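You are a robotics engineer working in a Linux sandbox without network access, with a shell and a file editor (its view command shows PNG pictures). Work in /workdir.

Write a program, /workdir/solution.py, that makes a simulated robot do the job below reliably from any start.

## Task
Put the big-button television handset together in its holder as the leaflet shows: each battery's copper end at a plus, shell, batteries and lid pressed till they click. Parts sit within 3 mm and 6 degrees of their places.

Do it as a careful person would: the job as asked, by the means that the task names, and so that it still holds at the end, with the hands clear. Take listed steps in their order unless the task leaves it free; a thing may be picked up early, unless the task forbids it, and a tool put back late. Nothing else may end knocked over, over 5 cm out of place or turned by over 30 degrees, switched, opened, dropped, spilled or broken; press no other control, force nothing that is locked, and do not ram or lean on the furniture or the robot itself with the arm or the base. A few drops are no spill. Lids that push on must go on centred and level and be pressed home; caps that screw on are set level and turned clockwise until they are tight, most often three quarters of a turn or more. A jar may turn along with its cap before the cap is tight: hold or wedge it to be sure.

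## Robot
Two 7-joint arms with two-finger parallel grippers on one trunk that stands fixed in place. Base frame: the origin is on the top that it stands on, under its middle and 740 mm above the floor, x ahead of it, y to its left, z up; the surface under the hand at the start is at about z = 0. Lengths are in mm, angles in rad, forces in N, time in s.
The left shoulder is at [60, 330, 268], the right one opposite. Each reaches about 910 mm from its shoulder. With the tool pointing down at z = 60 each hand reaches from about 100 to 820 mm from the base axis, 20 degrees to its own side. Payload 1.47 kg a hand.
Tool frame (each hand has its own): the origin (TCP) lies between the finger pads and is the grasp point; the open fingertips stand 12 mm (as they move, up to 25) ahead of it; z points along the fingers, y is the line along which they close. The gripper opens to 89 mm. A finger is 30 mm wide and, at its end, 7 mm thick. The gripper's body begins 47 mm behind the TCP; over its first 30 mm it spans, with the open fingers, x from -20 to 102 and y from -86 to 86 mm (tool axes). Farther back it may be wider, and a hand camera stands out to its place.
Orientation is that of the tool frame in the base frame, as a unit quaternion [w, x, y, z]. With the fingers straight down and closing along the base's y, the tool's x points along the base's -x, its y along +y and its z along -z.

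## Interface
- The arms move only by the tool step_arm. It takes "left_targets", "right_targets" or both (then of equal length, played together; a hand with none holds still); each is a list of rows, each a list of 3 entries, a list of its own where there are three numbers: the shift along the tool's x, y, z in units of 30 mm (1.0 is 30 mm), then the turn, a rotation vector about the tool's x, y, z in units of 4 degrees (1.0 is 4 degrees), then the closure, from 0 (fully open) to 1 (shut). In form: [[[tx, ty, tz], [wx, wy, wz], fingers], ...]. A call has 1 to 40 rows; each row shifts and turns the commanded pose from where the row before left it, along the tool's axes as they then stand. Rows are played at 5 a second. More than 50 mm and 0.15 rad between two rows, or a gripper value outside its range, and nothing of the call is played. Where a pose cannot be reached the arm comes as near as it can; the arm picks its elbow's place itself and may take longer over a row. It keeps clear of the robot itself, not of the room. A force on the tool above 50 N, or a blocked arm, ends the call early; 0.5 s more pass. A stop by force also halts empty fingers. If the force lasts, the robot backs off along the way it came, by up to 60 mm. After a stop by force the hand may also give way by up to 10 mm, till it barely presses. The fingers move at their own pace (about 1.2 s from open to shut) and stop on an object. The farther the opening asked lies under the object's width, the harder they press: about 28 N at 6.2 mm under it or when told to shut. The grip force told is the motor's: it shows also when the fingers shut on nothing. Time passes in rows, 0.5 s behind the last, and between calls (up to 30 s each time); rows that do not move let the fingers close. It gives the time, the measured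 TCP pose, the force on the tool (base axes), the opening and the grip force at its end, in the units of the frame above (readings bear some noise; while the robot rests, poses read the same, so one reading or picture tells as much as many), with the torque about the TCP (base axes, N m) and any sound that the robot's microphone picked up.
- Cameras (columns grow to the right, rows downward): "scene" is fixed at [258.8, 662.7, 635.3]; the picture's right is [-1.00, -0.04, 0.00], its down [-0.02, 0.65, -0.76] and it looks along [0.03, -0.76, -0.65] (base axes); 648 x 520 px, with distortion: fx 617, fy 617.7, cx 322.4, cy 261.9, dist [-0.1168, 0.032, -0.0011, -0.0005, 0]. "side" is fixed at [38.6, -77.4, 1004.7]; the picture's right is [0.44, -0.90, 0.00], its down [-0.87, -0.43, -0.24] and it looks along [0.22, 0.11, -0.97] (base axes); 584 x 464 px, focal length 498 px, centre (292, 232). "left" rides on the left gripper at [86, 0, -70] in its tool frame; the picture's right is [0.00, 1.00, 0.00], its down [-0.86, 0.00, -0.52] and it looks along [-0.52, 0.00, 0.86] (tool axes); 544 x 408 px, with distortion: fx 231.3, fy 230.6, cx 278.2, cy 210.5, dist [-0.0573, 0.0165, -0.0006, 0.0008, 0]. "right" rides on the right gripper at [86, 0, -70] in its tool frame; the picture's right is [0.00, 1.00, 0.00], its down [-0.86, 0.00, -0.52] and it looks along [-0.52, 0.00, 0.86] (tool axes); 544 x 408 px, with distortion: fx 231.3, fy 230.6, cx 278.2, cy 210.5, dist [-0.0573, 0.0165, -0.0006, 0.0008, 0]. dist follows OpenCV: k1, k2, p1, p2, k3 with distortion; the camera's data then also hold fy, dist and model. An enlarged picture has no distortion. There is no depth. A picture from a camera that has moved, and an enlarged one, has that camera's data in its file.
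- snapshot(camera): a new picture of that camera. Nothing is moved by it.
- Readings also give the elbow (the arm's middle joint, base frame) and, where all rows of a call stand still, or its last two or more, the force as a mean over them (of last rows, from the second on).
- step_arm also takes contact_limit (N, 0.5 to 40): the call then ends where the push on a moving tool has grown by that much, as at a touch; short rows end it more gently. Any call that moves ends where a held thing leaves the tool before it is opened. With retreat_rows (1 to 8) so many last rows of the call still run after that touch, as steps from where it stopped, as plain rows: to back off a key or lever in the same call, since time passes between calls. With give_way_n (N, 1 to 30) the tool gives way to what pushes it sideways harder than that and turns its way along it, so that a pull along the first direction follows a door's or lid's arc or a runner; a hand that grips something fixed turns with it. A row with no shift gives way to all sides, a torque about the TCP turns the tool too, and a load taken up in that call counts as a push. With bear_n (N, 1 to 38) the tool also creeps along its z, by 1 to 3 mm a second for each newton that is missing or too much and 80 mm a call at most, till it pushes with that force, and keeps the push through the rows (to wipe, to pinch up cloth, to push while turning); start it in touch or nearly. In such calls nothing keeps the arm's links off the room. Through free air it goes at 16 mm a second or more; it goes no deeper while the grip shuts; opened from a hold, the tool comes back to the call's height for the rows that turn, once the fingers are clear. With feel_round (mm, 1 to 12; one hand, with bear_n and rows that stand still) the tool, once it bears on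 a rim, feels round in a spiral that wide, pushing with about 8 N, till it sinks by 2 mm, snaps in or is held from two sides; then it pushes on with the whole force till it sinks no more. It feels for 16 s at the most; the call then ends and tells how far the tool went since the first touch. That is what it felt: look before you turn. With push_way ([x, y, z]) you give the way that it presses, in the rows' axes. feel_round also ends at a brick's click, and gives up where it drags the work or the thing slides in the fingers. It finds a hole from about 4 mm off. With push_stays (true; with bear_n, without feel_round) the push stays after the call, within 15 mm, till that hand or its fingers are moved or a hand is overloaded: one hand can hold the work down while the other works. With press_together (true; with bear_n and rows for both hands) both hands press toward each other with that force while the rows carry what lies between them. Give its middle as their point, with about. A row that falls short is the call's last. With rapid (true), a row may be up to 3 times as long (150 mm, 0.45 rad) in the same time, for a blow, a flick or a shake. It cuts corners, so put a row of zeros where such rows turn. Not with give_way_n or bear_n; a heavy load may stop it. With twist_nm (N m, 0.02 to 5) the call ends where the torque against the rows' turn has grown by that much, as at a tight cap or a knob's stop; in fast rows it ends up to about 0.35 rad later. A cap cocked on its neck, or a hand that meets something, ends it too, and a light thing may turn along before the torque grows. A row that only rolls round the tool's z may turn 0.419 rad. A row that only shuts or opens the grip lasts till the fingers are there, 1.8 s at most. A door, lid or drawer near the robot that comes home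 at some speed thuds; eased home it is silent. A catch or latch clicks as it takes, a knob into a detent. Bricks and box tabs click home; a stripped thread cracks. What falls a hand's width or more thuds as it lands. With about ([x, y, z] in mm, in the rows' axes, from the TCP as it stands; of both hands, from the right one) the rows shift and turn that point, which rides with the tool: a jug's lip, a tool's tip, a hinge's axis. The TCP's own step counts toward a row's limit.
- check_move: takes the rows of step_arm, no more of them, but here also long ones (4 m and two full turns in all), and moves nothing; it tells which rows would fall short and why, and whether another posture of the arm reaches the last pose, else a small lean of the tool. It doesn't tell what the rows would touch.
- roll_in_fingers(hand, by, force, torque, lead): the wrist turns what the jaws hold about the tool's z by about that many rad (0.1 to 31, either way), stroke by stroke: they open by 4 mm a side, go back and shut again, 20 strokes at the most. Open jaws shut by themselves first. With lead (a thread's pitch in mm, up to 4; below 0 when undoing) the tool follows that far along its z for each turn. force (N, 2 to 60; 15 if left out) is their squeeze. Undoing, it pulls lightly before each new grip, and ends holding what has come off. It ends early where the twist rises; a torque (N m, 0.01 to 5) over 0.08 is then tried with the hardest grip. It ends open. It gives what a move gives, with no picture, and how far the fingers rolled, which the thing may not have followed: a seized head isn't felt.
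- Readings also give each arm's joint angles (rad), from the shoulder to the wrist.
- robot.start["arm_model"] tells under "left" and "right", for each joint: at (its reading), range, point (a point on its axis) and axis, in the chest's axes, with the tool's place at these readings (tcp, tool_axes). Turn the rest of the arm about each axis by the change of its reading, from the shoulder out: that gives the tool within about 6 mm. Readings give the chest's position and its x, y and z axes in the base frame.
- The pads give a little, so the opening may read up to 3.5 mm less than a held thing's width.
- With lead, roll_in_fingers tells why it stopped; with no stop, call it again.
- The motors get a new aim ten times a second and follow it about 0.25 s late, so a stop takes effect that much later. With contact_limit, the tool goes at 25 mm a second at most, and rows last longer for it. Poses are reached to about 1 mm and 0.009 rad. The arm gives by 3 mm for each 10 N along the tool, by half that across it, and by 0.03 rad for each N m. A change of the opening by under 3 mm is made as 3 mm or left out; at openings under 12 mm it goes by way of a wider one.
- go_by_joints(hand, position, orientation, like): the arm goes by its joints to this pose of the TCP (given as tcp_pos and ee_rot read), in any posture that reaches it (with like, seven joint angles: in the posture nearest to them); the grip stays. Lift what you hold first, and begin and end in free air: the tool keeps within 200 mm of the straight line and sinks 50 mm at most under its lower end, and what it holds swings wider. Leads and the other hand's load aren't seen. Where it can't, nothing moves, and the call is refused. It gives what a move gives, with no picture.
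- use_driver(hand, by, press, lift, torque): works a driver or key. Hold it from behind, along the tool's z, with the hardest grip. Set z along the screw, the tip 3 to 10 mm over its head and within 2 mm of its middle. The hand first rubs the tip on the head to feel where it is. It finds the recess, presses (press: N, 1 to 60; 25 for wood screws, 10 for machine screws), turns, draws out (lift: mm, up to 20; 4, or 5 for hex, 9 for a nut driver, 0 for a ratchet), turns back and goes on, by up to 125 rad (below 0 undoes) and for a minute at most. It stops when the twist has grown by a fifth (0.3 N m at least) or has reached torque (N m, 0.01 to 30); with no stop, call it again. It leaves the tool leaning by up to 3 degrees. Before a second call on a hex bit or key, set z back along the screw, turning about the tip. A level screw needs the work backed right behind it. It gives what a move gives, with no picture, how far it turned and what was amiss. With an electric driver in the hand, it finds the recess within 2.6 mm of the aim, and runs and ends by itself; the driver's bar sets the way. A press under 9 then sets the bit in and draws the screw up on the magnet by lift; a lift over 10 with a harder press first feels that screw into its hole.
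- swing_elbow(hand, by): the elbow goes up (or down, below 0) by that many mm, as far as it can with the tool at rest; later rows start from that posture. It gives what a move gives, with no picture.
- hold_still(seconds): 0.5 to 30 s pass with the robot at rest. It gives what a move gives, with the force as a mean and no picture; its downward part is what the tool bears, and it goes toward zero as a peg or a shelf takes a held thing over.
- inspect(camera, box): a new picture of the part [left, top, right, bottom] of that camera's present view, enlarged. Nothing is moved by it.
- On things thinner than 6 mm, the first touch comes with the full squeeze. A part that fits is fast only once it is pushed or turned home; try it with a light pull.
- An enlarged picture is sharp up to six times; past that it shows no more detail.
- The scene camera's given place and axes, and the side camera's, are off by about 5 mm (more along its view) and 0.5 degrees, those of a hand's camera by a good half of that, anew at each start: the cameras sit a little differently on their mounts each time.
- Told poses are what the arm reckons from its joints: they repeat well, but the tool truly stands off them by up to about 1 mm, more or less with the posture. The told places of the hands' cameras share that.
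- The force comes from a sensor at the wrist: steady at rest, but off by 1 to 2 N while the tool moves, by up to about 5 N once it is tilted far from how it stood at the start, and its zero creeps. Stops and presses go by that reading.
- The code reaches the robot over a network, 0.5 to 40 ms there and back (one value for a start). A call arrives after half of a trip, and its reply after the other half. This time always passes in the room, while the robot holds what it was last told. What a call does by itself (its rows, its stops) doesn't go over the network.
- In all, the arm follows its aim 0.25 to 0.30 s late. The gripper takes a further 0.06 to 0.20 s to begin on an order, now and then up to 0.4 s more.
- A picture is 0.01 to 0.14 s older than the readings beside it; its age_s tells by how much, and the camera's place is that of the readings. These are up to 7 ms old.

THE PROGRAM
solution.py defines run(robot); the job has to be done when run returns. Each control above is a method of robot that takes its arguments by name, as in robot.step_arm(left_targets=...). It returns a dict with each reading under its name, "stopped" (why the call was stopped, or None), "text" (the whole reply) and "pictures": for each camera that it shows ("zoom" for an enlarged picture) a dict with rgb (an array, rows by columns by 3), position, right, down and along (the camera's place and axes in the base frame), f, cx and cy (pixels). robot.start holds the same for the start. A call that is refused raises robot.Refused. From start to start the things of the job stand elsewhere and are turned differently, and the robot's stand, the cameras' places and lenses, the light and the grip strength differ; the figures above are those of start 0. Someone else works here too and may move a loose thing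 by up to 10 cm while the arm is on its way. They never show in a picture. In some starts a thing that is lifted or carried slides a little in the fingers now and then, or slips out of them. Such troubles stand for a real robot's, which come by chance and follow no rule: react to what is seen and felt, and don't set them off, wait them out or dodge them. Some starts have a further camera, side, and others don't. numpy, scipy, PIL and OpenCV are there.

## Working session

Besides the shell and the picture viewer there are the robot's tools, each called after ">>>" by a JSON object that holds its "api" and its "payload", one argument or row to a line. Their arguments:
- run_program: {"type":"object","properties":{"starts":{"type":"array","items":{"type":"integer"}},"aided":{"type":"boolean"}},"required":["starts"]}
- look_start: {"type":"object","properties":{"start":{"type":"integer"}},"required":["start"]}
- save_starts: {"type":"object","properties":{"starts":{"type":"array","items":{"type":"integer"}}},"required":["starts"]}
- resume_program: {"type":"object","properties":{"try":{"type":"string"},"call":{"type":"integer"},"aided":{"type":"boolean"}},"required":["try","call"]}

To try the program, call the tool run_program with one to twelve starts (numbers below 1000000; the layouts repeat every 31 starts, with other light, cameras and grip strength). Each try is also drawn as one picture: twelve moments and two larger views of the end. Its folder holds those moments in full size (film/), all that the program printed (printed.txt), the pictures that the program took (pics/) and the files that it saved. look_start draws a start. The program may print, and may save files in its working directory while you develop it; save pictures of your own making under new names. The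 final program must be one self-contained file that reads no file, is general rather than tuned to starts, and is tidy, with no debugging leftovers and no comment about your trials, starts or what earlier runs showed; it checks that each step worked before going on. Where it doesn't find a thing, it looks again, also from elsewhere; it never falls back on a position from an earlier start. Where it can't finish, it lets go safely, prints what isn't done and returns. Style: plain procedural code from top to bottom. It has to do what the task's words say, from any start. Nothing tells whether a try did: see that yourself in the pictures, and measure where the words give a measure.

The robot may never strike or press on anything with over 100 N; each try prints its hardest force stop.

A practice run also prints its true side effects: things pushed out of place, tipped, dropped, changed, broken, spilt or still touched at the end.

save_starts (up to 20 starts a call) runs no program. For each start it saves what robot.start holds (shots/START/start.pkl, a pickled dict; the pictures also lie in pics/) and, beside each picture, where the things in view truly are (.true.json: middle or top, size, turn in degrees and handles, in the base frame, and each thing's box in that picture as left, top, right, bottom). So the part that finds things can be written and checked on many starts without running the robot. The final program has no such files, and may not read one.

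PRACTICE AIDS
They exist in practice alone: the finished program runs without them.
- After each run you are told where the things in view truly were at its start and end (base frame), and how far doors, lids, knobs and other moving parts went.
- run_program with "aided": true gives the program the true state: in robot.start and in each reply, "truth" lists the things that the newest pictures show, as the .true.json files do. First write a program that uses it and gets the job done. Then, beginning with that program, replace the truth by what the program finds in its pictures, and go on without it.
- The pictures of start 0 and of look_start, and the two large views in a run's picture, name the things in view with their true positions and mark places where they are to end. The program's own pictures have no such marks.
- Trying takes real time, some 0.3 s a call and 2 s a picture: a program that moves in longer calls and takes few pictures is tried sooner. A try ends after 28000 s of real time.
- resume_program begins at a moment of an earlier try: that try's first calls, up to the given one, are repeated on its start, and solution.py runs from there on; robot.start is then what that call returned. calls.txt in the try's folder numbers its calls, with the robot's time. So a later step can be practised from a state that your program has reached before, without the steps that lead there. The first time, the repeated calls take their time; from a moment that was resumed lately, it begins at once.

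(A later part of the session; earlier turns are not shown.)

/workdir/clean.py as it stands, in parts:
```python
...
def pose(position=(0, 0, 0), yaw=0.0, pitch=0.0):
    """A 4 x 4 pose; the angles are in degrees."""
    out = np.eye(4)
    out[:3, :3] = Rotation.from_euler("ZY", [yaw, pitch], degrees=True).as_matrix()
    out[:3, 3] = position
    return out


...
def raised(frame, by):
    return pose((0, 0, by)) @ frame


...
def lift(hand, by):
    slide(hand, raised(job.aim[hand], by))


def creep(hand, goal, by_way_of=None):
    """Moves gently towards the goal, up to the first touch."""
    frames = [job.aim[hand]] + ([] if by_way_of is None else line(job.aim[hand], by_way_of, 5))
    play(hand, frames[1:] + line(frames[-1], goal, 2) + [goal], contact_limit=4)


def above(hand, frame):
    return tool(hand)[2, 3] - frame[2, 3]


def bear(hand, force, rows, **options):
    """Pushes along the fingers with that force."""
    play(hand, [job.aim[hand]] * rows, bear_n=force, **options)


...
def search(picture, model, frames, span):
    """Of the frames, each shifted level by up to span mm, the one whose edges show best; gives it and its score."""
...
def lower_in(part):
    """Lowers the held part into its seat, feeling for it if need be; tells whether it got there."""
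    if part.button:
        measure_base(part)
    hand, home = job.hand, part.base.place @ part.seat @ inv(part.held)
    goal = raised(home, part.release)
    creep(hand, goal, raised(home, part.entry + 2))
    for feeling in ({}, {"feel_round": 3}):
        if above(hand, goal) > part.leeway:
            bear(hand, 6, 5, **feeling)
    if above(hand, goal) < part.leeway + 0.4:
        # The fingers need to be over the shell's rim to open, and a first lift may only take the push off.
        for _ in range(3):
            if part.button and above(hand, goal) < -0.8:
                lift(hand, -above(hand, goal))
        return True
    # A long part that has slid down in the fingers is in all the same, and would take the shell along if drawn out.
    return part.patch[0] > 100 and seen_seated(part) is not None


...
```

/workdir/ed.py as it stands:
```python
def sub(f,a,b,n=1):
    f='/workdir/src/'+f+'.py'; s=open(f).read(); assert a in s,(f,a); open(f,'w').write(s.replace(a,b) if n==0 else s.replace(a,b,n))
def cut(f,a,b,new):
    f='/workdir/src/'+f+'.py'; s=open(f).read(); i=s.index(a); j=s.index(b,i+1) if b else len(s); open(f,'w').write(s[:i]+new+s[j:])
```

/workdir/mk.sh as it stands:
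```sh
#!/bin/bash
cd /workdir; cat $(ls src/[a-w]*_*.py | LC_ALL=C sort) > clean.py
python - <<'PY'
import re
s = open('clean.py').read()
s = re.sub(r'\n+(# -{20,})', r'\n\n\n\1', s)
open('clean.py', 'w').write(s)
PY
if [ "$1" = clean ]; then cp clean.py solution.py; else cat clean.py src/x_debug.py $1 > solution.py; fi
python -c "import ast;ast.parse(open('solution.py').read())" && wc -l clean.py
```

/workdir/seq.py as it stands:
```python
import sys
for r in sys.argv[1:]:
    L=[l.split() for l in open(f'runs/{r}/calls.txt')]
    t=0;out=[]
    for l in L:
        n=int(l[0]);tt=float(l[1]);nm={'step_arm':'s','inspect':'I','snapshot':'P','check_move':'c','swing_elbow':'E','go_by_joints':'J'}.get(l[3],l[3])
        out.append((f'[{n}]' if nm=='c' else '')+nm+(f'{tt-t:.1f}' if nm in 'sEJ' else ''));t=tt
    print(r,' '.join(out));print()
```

```bash
cd /workdir && python seq.py 085_start208 085_start207; cat > solution.py <<'E'
def run(robot):
    robot.hold_still(seconds=0.5)
E
```

```text
085_start208 I I I I s1.9 E1.0 s8.6 s0.7 P I I I E1.3 s2.6 I I s4.0 I I s2.6 I I [23]c s1.8 P I I I I I I I I I I I I [38]c s2.0 I s3.2 s1.4 s3.0 I I s1.7 s1.0 s1.3 s1.0 I [51]c s2.0 I s3.2 s1.4 s3.6 I I s1.7 s1.0 s1.3 s1.0 I [64]c s1.9 P I I I [70]c s1.6 P I I I I I I [79]c s1.6 P I [83]c s2.0 I s3.3 s1.3 s4.6 I I s1.6 s1.2 s1.4 s0.9 I [96]c s1.9 I s3.5 s1.4 s3.5 I I s1.7 s1.2 s1.3 s1.6 I [109]c s2.4 I s3.5 s1.4 s3.1 I I s1.7 s1.4 s1.4 s1.5 I [122]c s2.0 I [125]c s3.8 P I [129]c s4.8 I [132]c s1.6 I s3.5 s1.3 s3.6 I I s1.6 s1.2 s1.3 s1.0 I [145]c s2.2 I s3.5 s1.4 s3.3 I I s1.7 s0.9 s1.4 s1.0 I [158]c s1.6 I s3.4 s1.4 s2.1 s1.3 s0.7 s1.6 s1.4 s1.4 I [170]c s1.3 P I [174]c s1.4 I [177]c s1.7 s4.4 s1.5 s1.3 s2.4 s0.7 s2.2 s0.9 s1.4 [187]c s1.3 I s3.2 s1.4 s2.3 I I s1.2 s1.6 s11.7 s1.2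 s1.4 s0.9 I [202]c s1.4 I I I I I I I I [212]c s3.6 I I E1.2 s1.6 I I s3.5 s1.3 s2.4 I I s2.2 s1.1 s1.4 s1.0 I I [231]c s5.4 I I s2.2 I I s3.4 s1.9 s1.5 s1.1 s0.8 s1.8 s1.3 s1.6 I I [248]c s3.8 P I [252]c s1.4 I [255]c s3.6 I I s2.2 I I s3.3 s1.9 s3.3 I I s2.7 s1.2 s1.3 s1.0 I I s1.8 s1.2 s3.5 s2.2 s2.2 s1.3 [279]c s3.8 I I [283]c s3.5 I s3.3 I s3.7 s1.2 s4.2 I s1.5 s0.9 s1.4 s1.0 I s1.4 s1.0 s3.5 s2.2 s1.3 [302]c s3.2 I s5.9 I s3.3 s1.7 E1.0 s6.2 I s1.5 s0.9 s1.4 s0.9 I s1.8 s3.2 s3.5 s2.1 s1.4 [322]c s1.0 I s2.0 I s3.5 s1.7 s3.3 I s1.8 s1.5 s1.4 s1.0 I s1.8 s1.0 s3.3 s2.2 s1.3 s8.6

085_start207 I I I E1.5 s7.1 s1.8 P I I I s2.8 I I s4.0 I I s2.6 I I s3.9 E1.8 s3.4 I I s2.8 I I E1.5 s3.7 I I s2.1 I I [35]c E0.9 s2.4 P I I I I I I I I I I I I I I [53]c s3.2 I s3.4 s1.3 s3.2 I I s1.6 s1.0 s1.3 s1.0 I [66]c s3.2 I s3.4 s1.4 E0.9 s3.5 s1.2 s0.7 s1.2 s1.3 s1.0 I [79]c s3.3 P I I I I I I I I [90]c s1.8 I [93]c s2.8 s4.3 s1.4 s1.3 s2.7 s0.8 s2.4 s1.2 s1.3 [103]c s1.3 I s3.5 s1.3 s2.6 I I s1.7 s1.5 s1.2 s1.3 s1.6 I [117]c s2.5 I s3.2 s1.3 s3.6 I I s1.5 s1.5 s2.5 s1.0 s0.9 s1.4 s1.3 I [133]c s2.0 I s3.2 s1.4 s3.2 I I s1.6 s1.5 s1.0 s1.0 s1.4 s1.4 s1.5 I [149]c s2.8 I s3.2 s1.4 E1.0 s3.5 I I s1.8 s1.6 s8.9 s0.9 s1.2 s1.3 s1.0 I [166]c s1.6 I s3.4 s1.3 s1.3 s1.9 s0.8 s2.3 s1.1 s1.4 [177]c s1.3 I s3.5 s1.3 s2.4 I I s1.6 s1.5 s9.7 s1.1 s1.4 s0.9 I [192]c s2.0 I s3.5 s1.3 E1.1 s3.2 I I s1.6 s1.5 s1.2 s1.4 s1.5 I [207]c s1.8 I s3.4 s1.4 s2.5 I I s1.6 s1.6 s12.4 s1.1 s1.4 s0.9 I [222]c s1.4 I I I I I I I I [232]c s3.6 I I s1.6 I I s3.5 s1.3 s2.2 I I s2.2 s1.4 s1.4 s1.0 I I [250]c s0.9 I I s3.8 I I s3.5 s1.9 E0.9 s3.8 I I s2.7 s1.4 s1.3 E0.9 s0.9 I I s1.8 E1.5 s1.1 s3.4 s2.1 s2.2 s1.3 [277]c s3.7 I I [281]c s1.2 I s4.0 I s3.3 s1.7 s4.4 I s1.4 s1.2 s1.3 s1.0 I s1.8 s3.2 s3.5 s2.1 s1.4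 [300]c s1.0 I s2.4 I s4.5 s1.2 s1.3 s3.3 s0.8 s2.6 s1.1 s1.4 [313]c s2.3 I s1.8 I s3.4 s1.1 s2.8 I s1.5 s0.9 s1.4 s0.9 I s1.8 s1.0 s3.5 s2.2 s1.3 [332]c s1.0 I s2.2 I s3.5 s1.9 s3.4 s1.3 s0.7 s1.6 s1.3 s1.0 I s1.8 s0.9 s3.3 s2.2 s1.3 s7.2
```

```bash
cd /workdir && cat st.py; python st.py 079 | tail -40 | cut -c1-200; grep -n -B7 -A3 "feel_round" runs/079_start182/log.txt | cut -c1-210 | head -48
```

```text
import re,glob,sys,collections
C=collections.Counter()
for f in sorted(glob.glob(f'runs/{sys.argv[1]}*/log.txt')):
    L=open(f).read().split('\n'); name=''
    t=lambda x:int(re.search(r' (\d+)s\]',x)[1]); z=lambda x:float(re.search(r'\(.*?,.*?,(.*?) y',x)[1])
    for i,l in enumerate(L):
        m=re.search(r'==== plan ([a-z ]+?) (left|right)',l)
        if m: name='button' if 'button' in m[1] or 'rocker' in m[1] else m[1].split()[-1]
        if 'creep/lower_in' in l:
            b=[x for x in L[i+1:i+3] if 'bear/lower_in' in x]
            kind=['direct','push','feel'][len(b)]+(' timeout' if len(b)==2 and t(b[1])-t(b[0])>15 else '')+(' FAILED' if any('FAILED lower_in' in x for x in L[i+1:i+6]) else '')
            C[name,kind]+=1
            if ' ' in kind: print(f[5:-8],name,kind,l[:10],[z(x) for x in [l]+b])
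print(sorted(C.items()))
[(('battery', 'direct'), 19), (('battery', 'feel'), 1), (('board', 'direct'), 9), (('board', 'push'), 1), (('button', 'direct'), 50), (('button', 'feel'), 10), (('button', 'push'), 20), (('lid', 'dire
91-[86 96s] step r go/put_in 16 (40.11,-13.12,56.30 y0.13 t-0.2,0.1) F [ 0.1  0.  -0.1] o 8.1 J0.5,0.0,0.2   
92-[87 96s] fit#42 sits_well ROCKER 0.61 (40.51,-12.80,21.44 y-179.90 t-0.2,-0.1) d (-0.09,-0.27,0.00 y-0.02 t-0.0,-0.0)
93-[87 96s] slid [np.float64(0.28), np.float64(0.32), np.float64(0.32), np.float64(0.29)]
94-[88 96s] fit#43 measure_base shell 0.85 (-0.57,0.23,0.00 y0.18 t-0.0,0.0) d (-0.75,0.66,0.00 y0.18 t0.0,0.0)
95-[88 96s] fit#44 measure_base shell 0.85 (-0.57,0.23,0.00 y0.18 t-0.0,0.0) d (-0.26,-0.34,0.00 y0.18 t0.0,0.0)
96-[89 98s] step r creep/lower_in 5 (39.01,-11.72,50.90 y0.13 t0.2,-0.3) F [0.2 0.  0.3] o 8.1 J0.5,0.1,0.2 {'contact_limit': 4} stopped in row 5 (right hand): the force on the tool changed by as much as was as
97-[90 100s] step r bear/lower_in 5 (38.91,-11.82,50.50 y0.13 t0.2,-0.3) F [-1.9 -1.5  5.3] o 8.1 J0.5,0.1,0.2 {'bear_n': 6}  
98:[91 103s] step r bear/lower_in 5 (38.91,-11.52,45.30 y0.13 t0.3,0.0) F [-0.1 -0.4  0.3] o 7.5 J0.5,0.1,0.2 {'bear_n': 6, 'feel_round': 3} stopped in row 5 (right hand): it sank and bears again, or is held fr
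99-[92 104s] step r slide/lift/lower_in 2 (38.81,-11.62,48.80 y0.13 t0.3,0.0) F [ 0.2  0.  -0.1] o 7.5 J0.5,0.1,0.2   
100-[93 105s] step r set_opening/let_go/put_i 1 (38.81,-11.62,48.70 y0.13 t0.3,0.0) F [ 0.1  0.  -0.1] o 15.6 J0.5,0.1,0.2   
101-[94 106s] step r slide/lift/let_go 4 (39.11,-11.72,79.10 y0.13 t0.3,0.0) F [ 0.1 -0.2 -0.4] o 15.6 J0.5,-0.0,0.2   
--
166-[155 175s] step r go/put_in 13 (-58.28,13.94,56.40 y-0.03 t0.1,0.1) F [0.3 0.  0.1] o 8.1 J0.7,0.3,0.1   
167-[156 175s] fit#69 sits_well SQUARE 0.78 (-58.32,13.89,21.74 y179.95 t0.1,-0.1) d (-0.36,0.09,0.00 y-0.01 t0.0,-0.0)
168-[156 175s] slid [np.float64(0.47), np.float64(0.55), np.float64(0.48), np.float64(0.35)]
169-[157 175s] fit#70 measure_base shell 0.75 (-0.85,0.28,-0.00 y0.04 t-0.0,-0.0) d (0.03,-0.13,-0.00 y0.12 t-0.0,0.0)
170-[157 175s] fit#71 measure_base shell 0.74 (-0.85,0.27,-0.00 y0.03 t-0.0,-0.0) d (0.03,0.36,-0.00 y0.11 t-0.0,0.0)
171-[158 176s] step r creep/lower_in 5 (-59.08,13.24,50.40 y-0.03 t0.2,-0.0) F [ 0.1 -0.2  0.3] o 8.1 J0.7,0.3,0.1 {'contact_limit': 4} stopped in row 5 (right hand): the force on the tool changed by as much as
172-[159 178s] step r bear/lower_in 5 (-59.18,13.24,50.00 y-0.03 t-0.0,0.0) F [-1.7 -1.8  4.6] o 8.1 J0.7,0.3,0.1 {'bear_n': 6}  
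173:[160 181s] step r bear/lower_in 5 (-59.18,13.14,44.90 y0.05 t0.1,0.1) F [-0.2 -0.4  0.6] o 7.5 J0.7,0.3,0.1 {'bear_n': 6, 'feel_round': 3} stopped in row 5 (right hand): it sank and bears again, or is held 
174-[161 182s] step r slide/lift/lower_in 2 (-58.98,12.94,48.80 y-0.03 t0.2,-0.0) F [ 0.4  0.1 -0.1] o 7.5 J0.7,0.3,0.1   
175-[162 183s] step r set_opening/let_go/put_i 1 (-59.08,12.94,48.80 y-0.03 t0.2,-0.0) F [ 0.3  0.  -0.2] o 15.6 J0.7,0.3,0.1   
176-[163 184s] step r slide/lift/let_go 4 (-58.68,12.74,79.30 y0.05 t0.1,0.1) F [ 0.2  0.  -0.2] o 15.6 J0.7,0.2,0.1   
--
184-[171 194s] step r go/put_in 10 (-58.89,-12.56,56.30 y-0.03 t-0.1,-0.2) F [0.4 0.1 0. ] o 8.1 J0.7,0.2,0.2   
185-[172 194s] fit#74 sits_well SQUARE 0.72 (-58.60,-12.65,22.04 y89.96 t-0.2,-0.1) d (0.06,-0.12,0.00 y-0.01 t0.0,-0.0)
186-[172 194s] slid [np.float64(0.46), np.float64(0.52), np.float64(0.51), np.float64(0.32)]
187-[173 194s] fit#75 measure_base shell 0.75 (-0.96,0.09,-0.00 y-0.06 t-0.0,-0.0) d (-0.11,-0.19,-0.00 y-0.09 t0.0,-0.0)
188-[173 194s] fit#76 measure_base shell 0.75 (-0.96,0.09,-0.00 y-0.06 t-0.0,-0.0) d (-0.11,-0.19,-0.00 y-0.09 t0.0,-0.0)
189-[174 196s] step r creep/lower_in 5 (-59.39,-12.06,49.60 y-0.03 t0.1,0.2) F [ 0.2 -0.3  0.4] o 7.5 J0.7,0.2,0.2 {'contact_limit': 4} stopped in row 5 (right hand): the force on the tool changed by as much as
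190-[175 198s] step r bear/lower_in 5 (-59.39,-12.06,49.30 y-0.03 t0.1,0.2) F [-1.4 -2.1  5.1] o 7.5 J0.7,0.2,0.2 {'bear_n': 6}  
191:[176 200s] step r bear/lower_in 5 (-59.39,-11.86,44.20 y-0.03 t0.1,0.2) F [ 0.2 -0.3  0.3] o 7.5 J0.7,0.3,0.2 {'bear_n': 6, 'feel_round': 3} stopped in row 5 (right hand): it sank and bears again, or is hel
192-[177 201s] step r slide/lift/lower_in 2 (-59.09,-11.86,48.50 y-0.03 t0.1,0.2) F [ 0.3  0.  -0.3] o 7.5 J0.7,0.2,0.2   
193-[178 202s] step r set_opening/let_go/put_i 1 (-59.09,-11.86,48.50 y-0.03 t0.1,0.2) F [ 0.2  0.  -0.2] o 15.6 J0.7,0.2,0.2   
194-[179 204s] step r slide/lift/let_go 4 (-59.29,-12.16,79.00 y-0.03 t0.2,0.2) F [0.3 0.  0. ] o 15.6 J0.7,0.2,0.2   
```

```bash
cd /workdir && cat > ca.py <<'E'
import re,glob,sys,numpy as np
SE={'big button':(2,0),'first rocker':(40,12.5),'second rocker':(40,-12.5),'round button':(73,11),'orange button':(-30,12.5),'green button':(-30,-12.5),'yellow button':(-58,12.5),'blue button':(-58,-12.5)}
P=r'\(([-\d.]+),([-\d.]+),([-\d.]+) y([-\d.]+) t([-\d.]+),([-\d.]+)\)'
def R(a): a=np.radians(a); return np.array([[np.cos(a),-np.sin(a)],[np.sin(a),np.cos(a)]])
rows=[]
for pat in sys.argv[1:]:
  for f in sorted(glob.glob(f'runs/{pat}*/log.txt')):
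    L=open(f).read().split('\n'); name=''
    for i,l in enumerate(L):
        m=re.search(r'==== plan ([a-z ]+?) (left|right)',l)
        if m: name=m[1]
        if 'creep/lower_in' in l and name in SE:
            g=lambda s:[np.array(x,float) for x in re.findall(P,s)]
            prev=L[i-7:i]
            try:
                go=g([x for x in prev if 'go/put_in' in x][-1])[0]
                seen,d=g([x for x in prev if 'sits_well' in x][-1])
                sh=g([x for x in prev if 'measure_base' in x][0])[0]
            except Exception: continue
            t=g(l)[0]; hole=sh[:2]+R(sh[3])@SE[name]
            b=[x for x in L[i+1:i+3] if 'bear/lower_in' in x]
            # button's spot: tilt of the tool moves it by 35 mm * angle
            def tilt(p): return R(p[3])@np.array([p[4],p[5]])*np.pi/180*35
            dd=R(seen[3])@d[:2]
            move=t[:2]-go[:2]
            tl=tilt(t)-tilt(go)
            rows.append((f[5:17],name,len(b),*(seen[:2]-dd+move-hole),*dd,*tl,R(go[3])[0,0]))
A=np.array([r[2:] for r in rows]); k=A[:,0]; e=A[:,1:3]; dd=A[:,3:5]; tl=A[:,5:7]
print(len(k),np.bincount(k.astype(int)))
from scipy.stats import mannwhitneyu as U
for nm,v in [('track',e),('track+tilt',e+tl),('track-tilt',e-tl),('seen',dd),('track+seen',e+dd),('all+',e+dd+tl),('all-',e+dd-tl),('half+',e+dd/2+tl),('half-',e+dd/2-tl)]:
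    m=abs(v).max(1); print(f'{nm:12s}',[round(m[k==j].mean(),2) for j in range(3)],'auc',round(U(m[k>0],m[k==0])[0]/(k>0).sum()/(k==0).sum(),2),'mean',v.mean(0).round(2),'sd',v.std(0).round(2))
E
python ca.py 064 066 079
```

```text
160 [97 44 19]
track        [np.float64(0.37), np.float64(0.48), np.float64(0.57)] auc 0.64 mean [-0.06  0.14] sd [0.33 0.41]
track+tilt   [np.float64(0.38), np.float64(0.48), np.float64(0.58)] auc 0.63 mean [-0.05  0.15] sd [0.34 0.42]
track-tilt   [np.float64(0.38), np.float64(0.49), np.float64(0.58)] auc 0.64 mean [-0.06  0.14] sd [0.35 0.42]
seen         [np.float64(0.4), np.float64(0.45), np.float64(0.4)] auc 0.49 mean [ 0.01 -0.04] sd [0.4  0.36]
track+seen   [np.float64(0.53), np.float64(0.69), np.float64(0.78)] auc 0.65 mean [-0.05  0.11] sd [0.53 0.55]
all+         [np.float64(0.53), np.float64(0.7), np.float64(0.78)] auc 0.65 mean [-0.05  0.11] sd [0.54 0.55]
all-         [np.float64(0.55), np.float64(0.7), np.float64(0.8)] auc 0.65 mean [-0.05  0.1 ] sd [0.54 0.56]
half+        [np.float64(0.42), np.float64(0.55), np.float64(0.65)] auc 0.65 mean [-0.05  0.13] sd [0.4  0.45]
half-        [np.float64(0.43), np.float64(0.55), np.float64(0.66)] auc 0.66 mean [-0.06  0.12] sd [0.41 0.46]
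```

```bash
cd /workdir && python - <<'E'
from ed import *
sub('g_work','''    creep(hand, goal, raised(home, part.entry + 2))
    for feeling in ({}, {"feel_round": 3}):
        if above(hand, goal) > part.leeway:
            bear(hand, 6, 5, **feeling)
''','''    # A button that catches is tried at spots close by, since feeling round would shake those that are already in.
    for attempt in range(7 if part.button else 1):
        aside = pose(0.6 * bool(attempt) * pose(yaw=150 * attempt)[:3, 0])
        if attempt:
            lift(hand, 5)
        creep(hand, aside @ goal, aside @ raised(home, part.entry + 2))
        if above(hand, goal) > part.leeway:
            bear(hand, 6, 5)
        if above(hand, goal) <= part.leeway:
            break
    else:
        bear(hand, 6, 5, feel_round=3)
''')
E
./mk.sh; awk 'length>120' clean.py; sed -n '/^def lower_in/,/^def put_in/p' clean.py
```

```text
1336 clean.py
def lower_in(part):
    """Lowers the held part into its seat, feeling for it if need be; tells whether it got there."""
    if part.button:
        measure_base(part)
    hand, home = job.hand, part.base.place @ part.seat @ inv(part.held)
    goal = raised(home, part.release)
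    # A button that catches is tried at spots close by, since feeling round would shake those that are already in.
    for attempt in range(7 if part.button else 1):
        aside = pose(0.6 * bool(attempt) * pose(yaw=150 * attempt)[:3, 0])
        if attempt:
            lift(hand, 5)
        creep(hand, aside @ goal, aside @ raised(home, part.entry + 2))
        if above(hand, goal) > part.leeway:
            bear(hand, 6, 5)
        if above(hand, goal) <= part.leeway:
            break
    else:
        bear(hand, 6, 5, feel_round=3)
    if above(hand, goal) < part.leeway + 0.4:
        # The fingers need to be over the shell's rim to open, and a first lift may only take the push off.
        for _ in range(3):
            if part.button and above(hand, goal) < -0.8:
                lift(hand, -above(hand, goal))
        return True
    # A long part that has slid down in the fingers is in all the same, and would take the shell along if drawn out.
    return part.patch[0] > 100 and seen_seated(part) is not None


def put_in(part):
```

>>> {"api": "run_program", "payload": {
  "starts": [207,208,192,171,182,177,215,216],
  "aided": false
}}

```text
start 207: the program ran to its end; ended at 445 s after 332 calls; force stops 0; side effects: none; picture: runs/086_start207/film.png
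truly, at the start (base frame, mm): round button middle [454.0, -21.0, 8.0], turned -100.0 degrees; rocker button middle [266.0, 64.0, 8.0], turned 147.0 degrees; rocker button middle [404.0, 89.0, 8.0], turned -94.0 degrees; big round button middle [214.0, -81.0, 8.0], turned -115.0 degrees; square button middle [424.0, 141.0, 8.0], turned -21.0 degrees; square button middle [302.0, -18.0, 8.0], turned 80.0 degrees; square button middle [318.0, 127.0, 8.0], turned 105.0 degrees; square button middle [393.0, 44.0, 8.0], turned 27.0 degrees; circuit board middle [443.0, -169.0, 17.0], turned -90.0 degrees; handset back shell middle [135.0, -149.0, 10.0], turned -3.0 degrees; copper-ended battery middle [220.0, -331.0, 5.0], turned 61.0 degrees; copper-ended battery middle [335.0, -288.0, 13.0], turned 156.0 degrees; battery lid middle [405.0, -325.0, 18.0], turned -90.0 degrees; battery rest middle [355.0, -325.0, 9.0], turned -90.0 degrees; router middle [574.0, -438.0, 80.0], turned -90.0 degrees; video plug middle [408.0, -453.0, 6.0], turned -90.0 degrees
truly, at the end (base frame, mm): round button middle [367.0, -212.0, 19.0], turned 178.0 degrees; rocker button middle [343.0, -179.0, 19.0], turned 90.0 degrees; rocker button middle [368.0, -179.0, 19.0], turned -90.0 degrees; big round button middle [356.0, -141.0, 19.0], turned -179.0 degrees; square button middle [368.0, -109.0, 19.0], turned 0.0 degrees; square button middle [343.0, -109.0, 19.0], turned 90.0 degrees; square button middle [368.0, -81.0, 19.0], turned 90.0 degrees; square button middle [343.0, -81.0, 19.0], turned 1.0 degrees; circuit board middle [355.0, -139.0, 32.0], turned -90.0 degrees; handset back shell middle [356.0, -139.0, 33.0], turned -90.0 degrees; copper-ended battery middle [348.0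, -90.0, 37.0], turned -90.0 degrees; copper-ended battery middle [363.0, -90.0, 37.0], turned 90.0 degrees; battery lid middle [356.0, -90.0, 44.0], turned -90.0 degrees; video lead middle [294.0, -505.0, 3.0]; network plug middle [410.0, -623.0, 7.0], turned -90.0 degrees; video plug middle [408.0, -557.0, 6.0], turned -90.0 degrees
145 down green; 266 down first battery; The handset is put together.

start 208: the program ran to its end; ended at 335 s after 276 calls; force stops 0; side effects: none; picture: runs/086_start208/film.png
truly, at the start (base frame, mm): round button middle [573.0, -196.0, 8.0], turned 111.0 degrees; rocker button middle [402.0, -174.0, 8.0], turned 77.0 degrees; rocker button middle [472.0, -197.0, 8.0], turned 162.0 degrees; big round button middle [449.0, -286.0, 8.0], turned 46.0 degrees; square button middle [525.0, -154.0, 8.0], turned -2.0 degrees; square button middle [373.0, -340.0, 8.0], turned -51.0 degrees; square button middle [367.0, -221.0, 8.0], turned -139.0 degrees; square button middle [544.0, -232.0, 8.0], turned 42.0 degrees; circuit board middle [668.0, -300.0, 17.0], turned -48.0 degrees; handset back shell middle [459.0, -531.0, 10.0], turned -36.0 degrees; copper-ended battery middle [613.0, -609.0, 13.0], turned -50.0 degrees; copper-ended battery middle [687.0, -620.0, 5.0], turned 41.0 degrees; battery lid middle [697.0, -538.0, 18.0], turned -50.0 degrees; handset front shell middle [598.0, -378.0, 24.0], turned -45.0 degrees; handset leaflet middle [763.0, -170.0, 133.0], turned -44.0 degrees; battery rest middle [658.0, -570.0, 9.0], turned -50.0 degrees
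truly, at the end (base frame, mm): round button middle [658.0, -423.0, 19.0], turned 129.0 degrees; rocker button middle [618.0, -416.0, 19.0], turned -45.0 degrees; rocker button middle [636.0, -398.0, 19.0], turned 135.0 degrees; big round button middle [600.0, -380.0, 19.0], turned 55.0 degrees; square button middle [586.0, -348.0, 19.0], turned -45.0 degrees; square button middle [568.0, -366.0, 19.0], turned -45.0 degrees; square button middle [566.0, -329.0, 19.0], turned -135.0 degrees; square button middle [549.0, -346.0, 19.0], turned 45.0 degrees; circuit board middle [599.0, -378.0, 32.0], turned -45.0 degrees; handset back shell middle [598.0, -378.0, 33.0], turned -45.0 degrees; copper-ended battery middle [568.0, -339.0, 37.0], turned 136.0 degrees; copper-ended battery middle [558.0, -349.0, 37.0], turned -45.0 degrees; battery lid middle [563.0, -344.0, 43.0], turned -44.0 degrees
43 go held thing l; 47 down big; The handset is put together.

start 192: the program ran to its end; ended at 482 s after 384 calls; force stops 0; side effects: none; picture: runs/086_start192/film.png
truly, at the start (base frame, mm): round button middle [471.0, 88.0, 8.0], turned -99.0 degrees; rocker button middle [324.0, 180.0, 8.0], turned 44.0 degrees; rocker button middle [401.0, 234.0, 8.0], turned 13.0 degrees; big round button middle [336.0, 124.0, 8.0], turned 126.0 degrees; square button middle [472.0, 178.0, 8.0], turned 139.0 degrees; square button middle [211.0, 110.0, 8.0], turned -126.0 degrees; square button middle [303.0, 269.0, 8.0], turned -101.0 degrees; square button middle [413.0, 175.0, 8.0], turned -33.0 degrees; circuit board middle [471.0, -51.0, 17.0], turned -91.0 degrees; handset back shell middle [205.0, -32.0, 10.0], turned 73.0 degrees;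 copper-ended battery middle [243.0, -230.0, 5.0], turned 18.0 degrees; copper-ended battery middle [310.0, -265.0, 13.0], turned -73.0 degrees; battery lid middle [371.0, -246.0, 18.0], turned -73.0 degrees; router middle [574.0, -338.0, 80.0], turned -90.0 degrees; handset leaflet middle [620.0, -45.0, 133.0], turned -92.0 degrees; ribbed rest middle [471.0, -51.0, 6.0], turned -91.0 degrees
truly, at the end (base frame, mm): round button middle [367.0, -112.0, 19.0], turned -90.0 degrees; rocker button middle [368.0, -79.0, 19.0], turned 90.0 degrees; rocker button middle [343.0, -79.0, 19.0], turned -90.0 degrees; big round button middle [356.0, -41.0, 19.0], turned 90.0 degrees; square button middle [368.0, -9.0, 19.0], turned 90.0 degrees; square button middle [343.0, -9.0, 19.0], turned 180.0 degrees; square button middle [368.0, 18.0, 19.0], turned -90.0 degrees; square button middle [343.0, 19.0, 19.0], turned -1.0 degrees; circuit board middle [356.0, -39.0, 32.0], turned -90.0 degrees; handset back shell middle [356.0, -39.0, 33.0], turned -90.0 degrees; copper-ended battery middle [349.0, 10.0, 37.0], turned -89.0 degrees; copper-ended battery middle [363.0, 10.0, 37.0], turned 90.0 degrees; battery lid middle [356.0, 10.0, 43.0], turned -90.0 degrees; network plug middle [410.0, -523.0, 7.0], turned -90.0 degrees; video lead middle [294.0, -405.0, 3.0]
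281 gras first battery; 301 down first battery; 326 gras second battery; 345 down second battery; The handset is put together.
384 go ;

start 171: the program ran to its end; ended at 544 s after 396 calls; force stops 0; side effects: none; picture: runs/086_start171/film.png
truly, at the start (base frame, mm): round button middle [458.0, 206.0, 8.0], turned -96.0 degrees; rocker button middle [212.0, 255.0, 8.0], turned 118.0 degrees; rocker button middle [449.0, 375.0, 8.0], turned -12.0 degrees; big round button middle [343.0, 259.0, 8.0], turned -73.0 degrees; square button middle [453.0, 285.0, 8.0], turned -159.0 degrees; square button middle [287.0, 237.0, 8.0], turned 150.0 degrees; square button middle [294.0, 275.0, 8.0], turned -137.0 degrees; square button middle [348.0, 203.0, 8.0], turned -72.0 degrees; circuit board middle [460.0, 57.0, 17.0], turned -91.0 degrees; handset back shell middle [214.0, 70.0, 10.0], turned 99.0 degrees; copper-ended battery middle [288.0, -35.0, 5.0], turned -99.0 degrees; copper-ended battery middle [331.0, -123.0, 13.0], turned -88.0 degrees; battery lid middle [395.0, -120.0, 18.0], turned -88.0 degrees; handset leaflet middle [607.0, 114.0, 133.0], turned -92.0 degrees; ribbed rest middle [460.0, 57.0, 6.0], turned -91.0 degrees; handset front shell middle [355.0, 60.0, 24.0], turned -90.0 degrees
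truly, at the end (base frame, mm): round button middle [366.0, -14.0, 19.0], turned -89.0 degrees; rocker button middle [368.0, 19.0, 19.0], turned 90.0 degrees; rocker button middle [343.0, 20.0, 19.0], turned -90.0 degrees; big round button middle [355.0, 58.0, 19.0], turned -90.0 degrees; square button middle [368.0, 89.0, 19.0], turned 179.0 degrees; square button middle [343.0, 89.0, 19.0], turned 90.0 degrees; square button middle [368.0, 117.0, 19.0], turned 180.0 degrees; square button middle [343.0, 118.0, 19.0], turned -90.0 degrees; circuit board middle [355.0, 60.0, 32.0], turned -90.0 degrees; handset back shell middle [356.0, 59.0, 33.0], turned -90.0 degrees; copper-ended battery middle [363.0, 108.0, 37.0], turned 90.0 degrees; copper-ended battery middle [348.0, 108.0, 37.0], turned -89.0 degrees; battery lid middle [355.0, 108.0, 43.0], turned -90.0 degrees
79 down first rocker; 236 sits back shell; 242 down back shell; 257 sits back shell; 263 down back shell; 278 sits back shell; 284 down back shell; 299 sits back shell; 305 down back shell; The handset is put together.

start 182: the program ran to its end; ended at 408 s after 294 calls; force stops 0; side effects: none; picture: runs/086_start182/film.png
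truly, at the start (base frame, mm): round button middle [441.0, 128.0, 8.0], turned -25.0 degrees; rocker button middle [144.0, 117.0, 8.0], turned -87.0 degrees; rocker button middle [395.0, 112.0, 8.0], turned 55.0 degrees; big round button middle [340.0, 110.0, 8.0], turned -72.0 degrees; square button middle [380.0, 201.0, 8.0], turned 133.0 degrees; square button middle [240.0, 107.0, 8.0], turned 15.0 degrees; square button middle [241.0, 177.0, 8.0], turned 25.0 degrees; square button middle [445.0, 84.0, 8.0], turned 108.0 degrees; circuit board middle [459.0, -57.0, 17.0], turned -89.0 degrees; handset back shell middle [173.0, -47.0, 10.0], turned -149.0 degrees; copper-ended battery middle [247.0, -154.0, 5.0], turned 37.0 degrees; copper-ended battery middle [446.0, -285.0, 5.0], turned 178.0 degrees; battery lid middle [359.0, -220.0, 18.0], turned -91.0 degrees; handset leaflet middle [600.0, -24.0, 133.0], turned -89.0 degrees; ribbed rest middle [459.0, -57.0, 6.0], turned -89.0 degrees; handset front shell middle [355.0, -40.0, 24.0], turned -90.0 degrees
truly, at the end (base frame, mm): round button middle [367.0, -113.0, 19.0], turned 0.0 degrees; rocker button middle [343.0, -80.0, 19.0], turned -90.0 degrees; rocker button middle [368.0, -79.0, 19.0], turned 90.0 degrees; big round button middle [356.0, -41.0, 19.0], turned -90.0 degrees; square button middle [368.0, -9.0, 19.0], turned 90.0 degrees; square button middle [343.0, -9.0, 19.0], turned 0.0 degrees; square button middle [368.0, 19.0, 19.0], turned 0.0 degrees; square button middle [343.0, 19.0, 19.0], turned 88.0 degrees; circuit board middle [356.0, -39.0, 32.0], turned -90.0 degrees; handset back shell middle [356.0, -39.0, 33.0], turned -90.0 degrees; copper-ended battery middle [348.0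, 10.0, 37.0], turned -90.0 degrees; copper-ended battery middle [363.0, 10.0, 37.0], turned 90.0 degrees; battery lid middle [356.0, 10.0, 44.0], turned -90.0 degrees; network plug middle [410.0, -523.0, 7.0], turned -90.0 degrees; video lead middle [294.0, -405.0, 3.0]
65 loca first rocker; The handset is put together.

start 177: the program ran to its end; ended at 365 s after 292 calls; force stops 0; side effects: none; picture: runs/086_start177/film.png
truly, at the start (base frame, mm): round button middle [573.0, -196.0, 8.0], turned 111.0 degrees; rocker button middle [402.0, -174.0, 8.0], turned 77.0 degrees; rocker button middle [472.0, -197.0, 8.0], turned 162.0 degrees; big round button middle [449.0, -286.0, 8.0], turned 46.0 degrees; square button middle [525.0, -154.0, 8.0], turned -2.0 degrees; square button middle [373.0, -340.0, 8.0], turned -51.0 degrees; square button middle [367.0, -221.0, 8.0], turned -139.0 degrees; square button middle [544.0, -232.0, 8.0], turned 42.0 degrees; circuit board middle [668.0, -300.0, 17.0], turned -48.0 degrees; handset back shell middle [459.0, -531.0, 10.0], turned -36.0 degrees; copper-ended battery middle [613.0, -609.0, 13.0], turned -50.0 degrees; copper-ended battery middle [687.0, -620.0, 5.0], turned 41.0 degrees; battery lid middle [697.0, -538.0, 18.0], turned -50.0 degrees; handset front shell middle [598.0, -378.0, 24.0], turned -45.0 degrees; handset leaflet middle [763.0, -170.0, 133.0], turned -44.0 degrees; battery rest middle [658.0, -570.0, 9.0], turned -50.0 degrees
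truly, at the end (base frame, mm): round button middle [658.0, -422.0, 19.0], turned 45.0 degrees; rocker button middle [617.0, -416.0, 19.0], turned -45.0 degrees; rocker button middle [636.0, -398.0, 19.0], turned 136.0 degrees; big round button middle [600.0, -380.0, 19.0], turned 45.0 degrees; square button middle [586.0, -348.0, 19.0], turned -45.0 degrees; square button middle [568.0, -366.0, 19.0], turned -46.0 degrees; square button middle [566.0, -328.0, 19.0], turned -135.0 degrees; square button middle [548.0, -346.0, 19.0], turned 47.0 degrees; circuit board middle [598.0, -379.0, 32.0], turned -45.0 degrees; handset back shell middle [598.0, -378.0, 33.0], turned -45.0 degrees; copper-ended battery middle [569.0, -339.0, 37.0], turned 135.0 degrees; copper-ended battery middle [558.0, -349.0, 37.0], turned -45.0 degrees; battery lid middle [564.0, -344.0, 44.0], turned -45.0 degrees
154 gras blue; The handset is put together.

start 215: the program ran to its end; ended at 452 s after 363 calls; force stops 0; side effects: none; picture: runs/086_start215/film.png
truly, at the start (base frame, mm): round button middle [430.0, 124.0, 8.0], turned -33.0 degrees; rocker button middle [287.0, 82.0, 8.0], turned -76.0 degrees; rocker button middle [477.0, 178.0, 8.0], turned 1.0 degrees; big round button middle [189.0, 12.0, 8.0], turned -100.0 degrees; square button middle [407.0, 192.0, 8.0], turned 162.0 degrees; square button middle [220.0, 64.0, 8.0], turned 163.0 degrees; square button middle [270.0, 156.0, 8.0], turned 133.0 degrees; square button middle [352.0, 147.0, 8.0], turned 32.0 degrees; circuit board middle [447.0, -15.0, 17.0], turned -92.0 degrees; handset back shell middle [171.0, -130.0, 10.0], turned -77.0 degrees; copper-ended battery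 middle [340.0, -240.0, 13.0], turned 169.0 degrees; copper-ended battery middle [233.0, -306.0, 5.0], turned 169.0 degrees; battery lid middle [438.0, -202.0, 18.0], turned -88.0 degrees; battery rest middle [388.0, -204.0, 9.0], turned -88.0 degrees; router middle [574.0, -338.0, 80.0], turned -90.0 degrees; video plug middle [408.0, -353.0, 6.0], turned -90.0 degrees
truly, at the end (base frame, mm): round button middle [365.0, -112.0, 19.0], turned -95.0 degrees; rocker button middle [367.0, -79.0, 19.0], turned -90.0 degrees; rocker button middle [342.0, -79.0, 19.0], turned -90.0 degrees; big round button middle [354.0, -41.0, 19.0], turned -93.0 degrees; square button middle [367.0, -9.0, 19.0], turned 180.0 degrees; square button middle [342.0, -9.0, 19.0], turned 180.0 degrees; square button middle [368.0, 19.0, 19.0], turned 90.0 degrees; square button middle [342.0, 19.0, 19.0], turned 0.0 degrees; circuit board middle [355.0, -39.0, 32.0], turned -90.0 degrees; handset back shell middle [355.0, -39.0, 33.0], turned -90.0 degrees; copper-ended battery middle [362.0, 10.0, 37.0], turned 91.0 degrees; copper-ended battery middle [348.0, 10.0, 37.0], turned -90.0 degrees; battery lid middle [355.0, 10.0, 43.0], turned -90.0 degrees; network plug middle [410.0, -523.0, 7.0], turned -90.0 degrees; video lead middle [294.0, -405.0, 3.0]
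284 down first battery; 317 sits second battery; 323 down second battery; The handset is put together.

start 216: the program ran to its end; ended at 408 s after 320 calls; force stops 0; side effects: none; picture: runs/086_start216/film.png
truly, at the start (base frame, mm): round button middle [456.0, 78.0, 8.0], turned 9.0 degrees; rocker button middle [255.0, 152.0, 8.0], turned -155.0 degrees; rocker button middle [378.0, 152.0, 8.0], turned -112.0 degrees; big round button middle [312.0, 124.0, 8.0], turned -54.0 degrees; square button middle [450.0, 238.0, 8.0], turned 173.0 degrees; square button middle [124.0, -71.0, 8.0], turned 96.0 degrees; square button middle [248.0, 201.0, 8.0], turned 2.0 degrees; square button middle [260.0, 32.0, 8.0], turned -10.0 degrees; circuit board middle [462.0, -48.0, 17.0], turned -89.0 degrees; handset back shell middle [211.0, -97.0, 10.0], turned 89.0 degrees; copper-ended battery middle [138.0, -138.0, 5.0], turned -155.0 degrees; copper-ended battery middle [389.0, -286.0, 10.0], turned 120.0 degrees; battery lid middle [452.0, -222.0, 18.0], turned -79.0 degrees; battery rest middle [403.0, -231.0, 9.0], turned -79.0 degrees; router middle [574.0, -338.0, 80.0], turned -90.0 degrees; video plug middle [408.0, -353.0, 6.0], turned -90.0 degrees
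truly, at the end (base frame, mm): round button middle [367.0, -112.0, 19.0], turned 0.0 degrees; rocker button middle [343.0, -79.0, 19.0], turned 90.0 degrees; rocker button middle [368.0, -79.0, 19.0], turned -90.0 degrees; big round button middle [356.0, -42.0, 19.0], turned -90.0 degrees; square button middle [368.0, -9.0, 19.0], turned -179.0 degrees; square button middle [343.0, -9.0, 19.0], turned 90.0 degrees; square button middle [368.0, 19.0, 19.0], turned 1.0 degrees; square button middle [343.0, 19.0, 19.0], turned 0.0 degrees; circuit board middle [356.0, -39.0, 32.0], turned -90.0 degrees; handset back shell middle [356.0, -39.0, 33.0], turned -90.0 degrees; copper-ended battery middle [348.0, 10.0, 37.0], turned -90.0 degrees; copper-ended battery middle [362.0, 10.0, 37.0], turned 90.0 degrees; battery lid middle [356.0, 10.0, 44.0], turned -90.0 degrees; network plug middle [410.0, -523.0, 7.0], turned -90.0 degrees; video lead middle [294.0, -405.0, 3.0]
277 go ; The handset is put together.
```

```bash
cd /workdir; ls; ls runs | tail -5; cat mk.sh; grep -c feel_round runs/086_*/log.txt; wc -l src/*
```

```text
ca.py
cal0.npy
cal1.py
cal2.py
calL.npy
calR.npy
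clean.py
drop.py
drop_b.py
drop_o.py
ds.py
e1.py
ed.py
exp1.py
final_065.py
final_080.py
fit0.py
fv.py
ins.py
lg.sh
lib.py
lib0.py
m2.py
mk.sh
mont.py
mounts.pkl
old_collect.py
pics
rect.py
rs.py
runs
seq.py
shots
solution.py
solution_044.py
solution_058.py
src
src_011
src_016
src_021
src_026
src_034
src_044
src_057
src_063
src_065
src_080
st.py
start0
t1.py
t10.py
t11.py
t12.py
t13.py
t14.py
t15.py
t16.py
t17.py
t18.py
t19.py
t2.py
t20.py
t21.py
t22.py
t23.py
t24.py
t3.py
t30.py
t31.py
t32.py
t33.py
t34.py
t35.py
t36.py
t4.py
t5.py
t6.py
t7.py
t8.py
t9.py
truth.py
v
086_start192
086_start207
086_start208
086_start215
086_start216
#!/bin/bash
cd /workdir; cat $(ls src/[a-w]*_*.py | LC_ALL=C sort) > clean.py
python - <<'PY'
import re
s = open('clean.py').read()
s = re.sub(r'\n+(# -{20,})', r'\n\n\n\1', s)
open('clean.py', 'w').write(s)
PY
if [ "$1" = clean ]; then cp clean.py solution.py; else cat clean.py src/x_debug.py $1 > solution.py; fi
python -c "import ast;ast.parse(open('solution.py').read())" && wc -l clean.py
runs/086_start171/log.txt:1
runs/086_start177/log.txt:0
runs/086_start182/log.txt:1
runs/086_start192/log.txt:0
runs/086_start207/log.txt:1
runs/086_start208/log.txt:0
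runs/086_start215/log.txt:0
runs/086_start216/log.txt:1
   25 src/a_head.py
  251 src/b_motion.py
  104 src/bb_models.py
   66 src/c_camera.py
  130 src/d_fit.py
  142 src/e_find.py
  192 src/f_look.py
  319 src/g_work.py
  103 src/h_main.py
   89 src/x_debug.py
 1421 total
```

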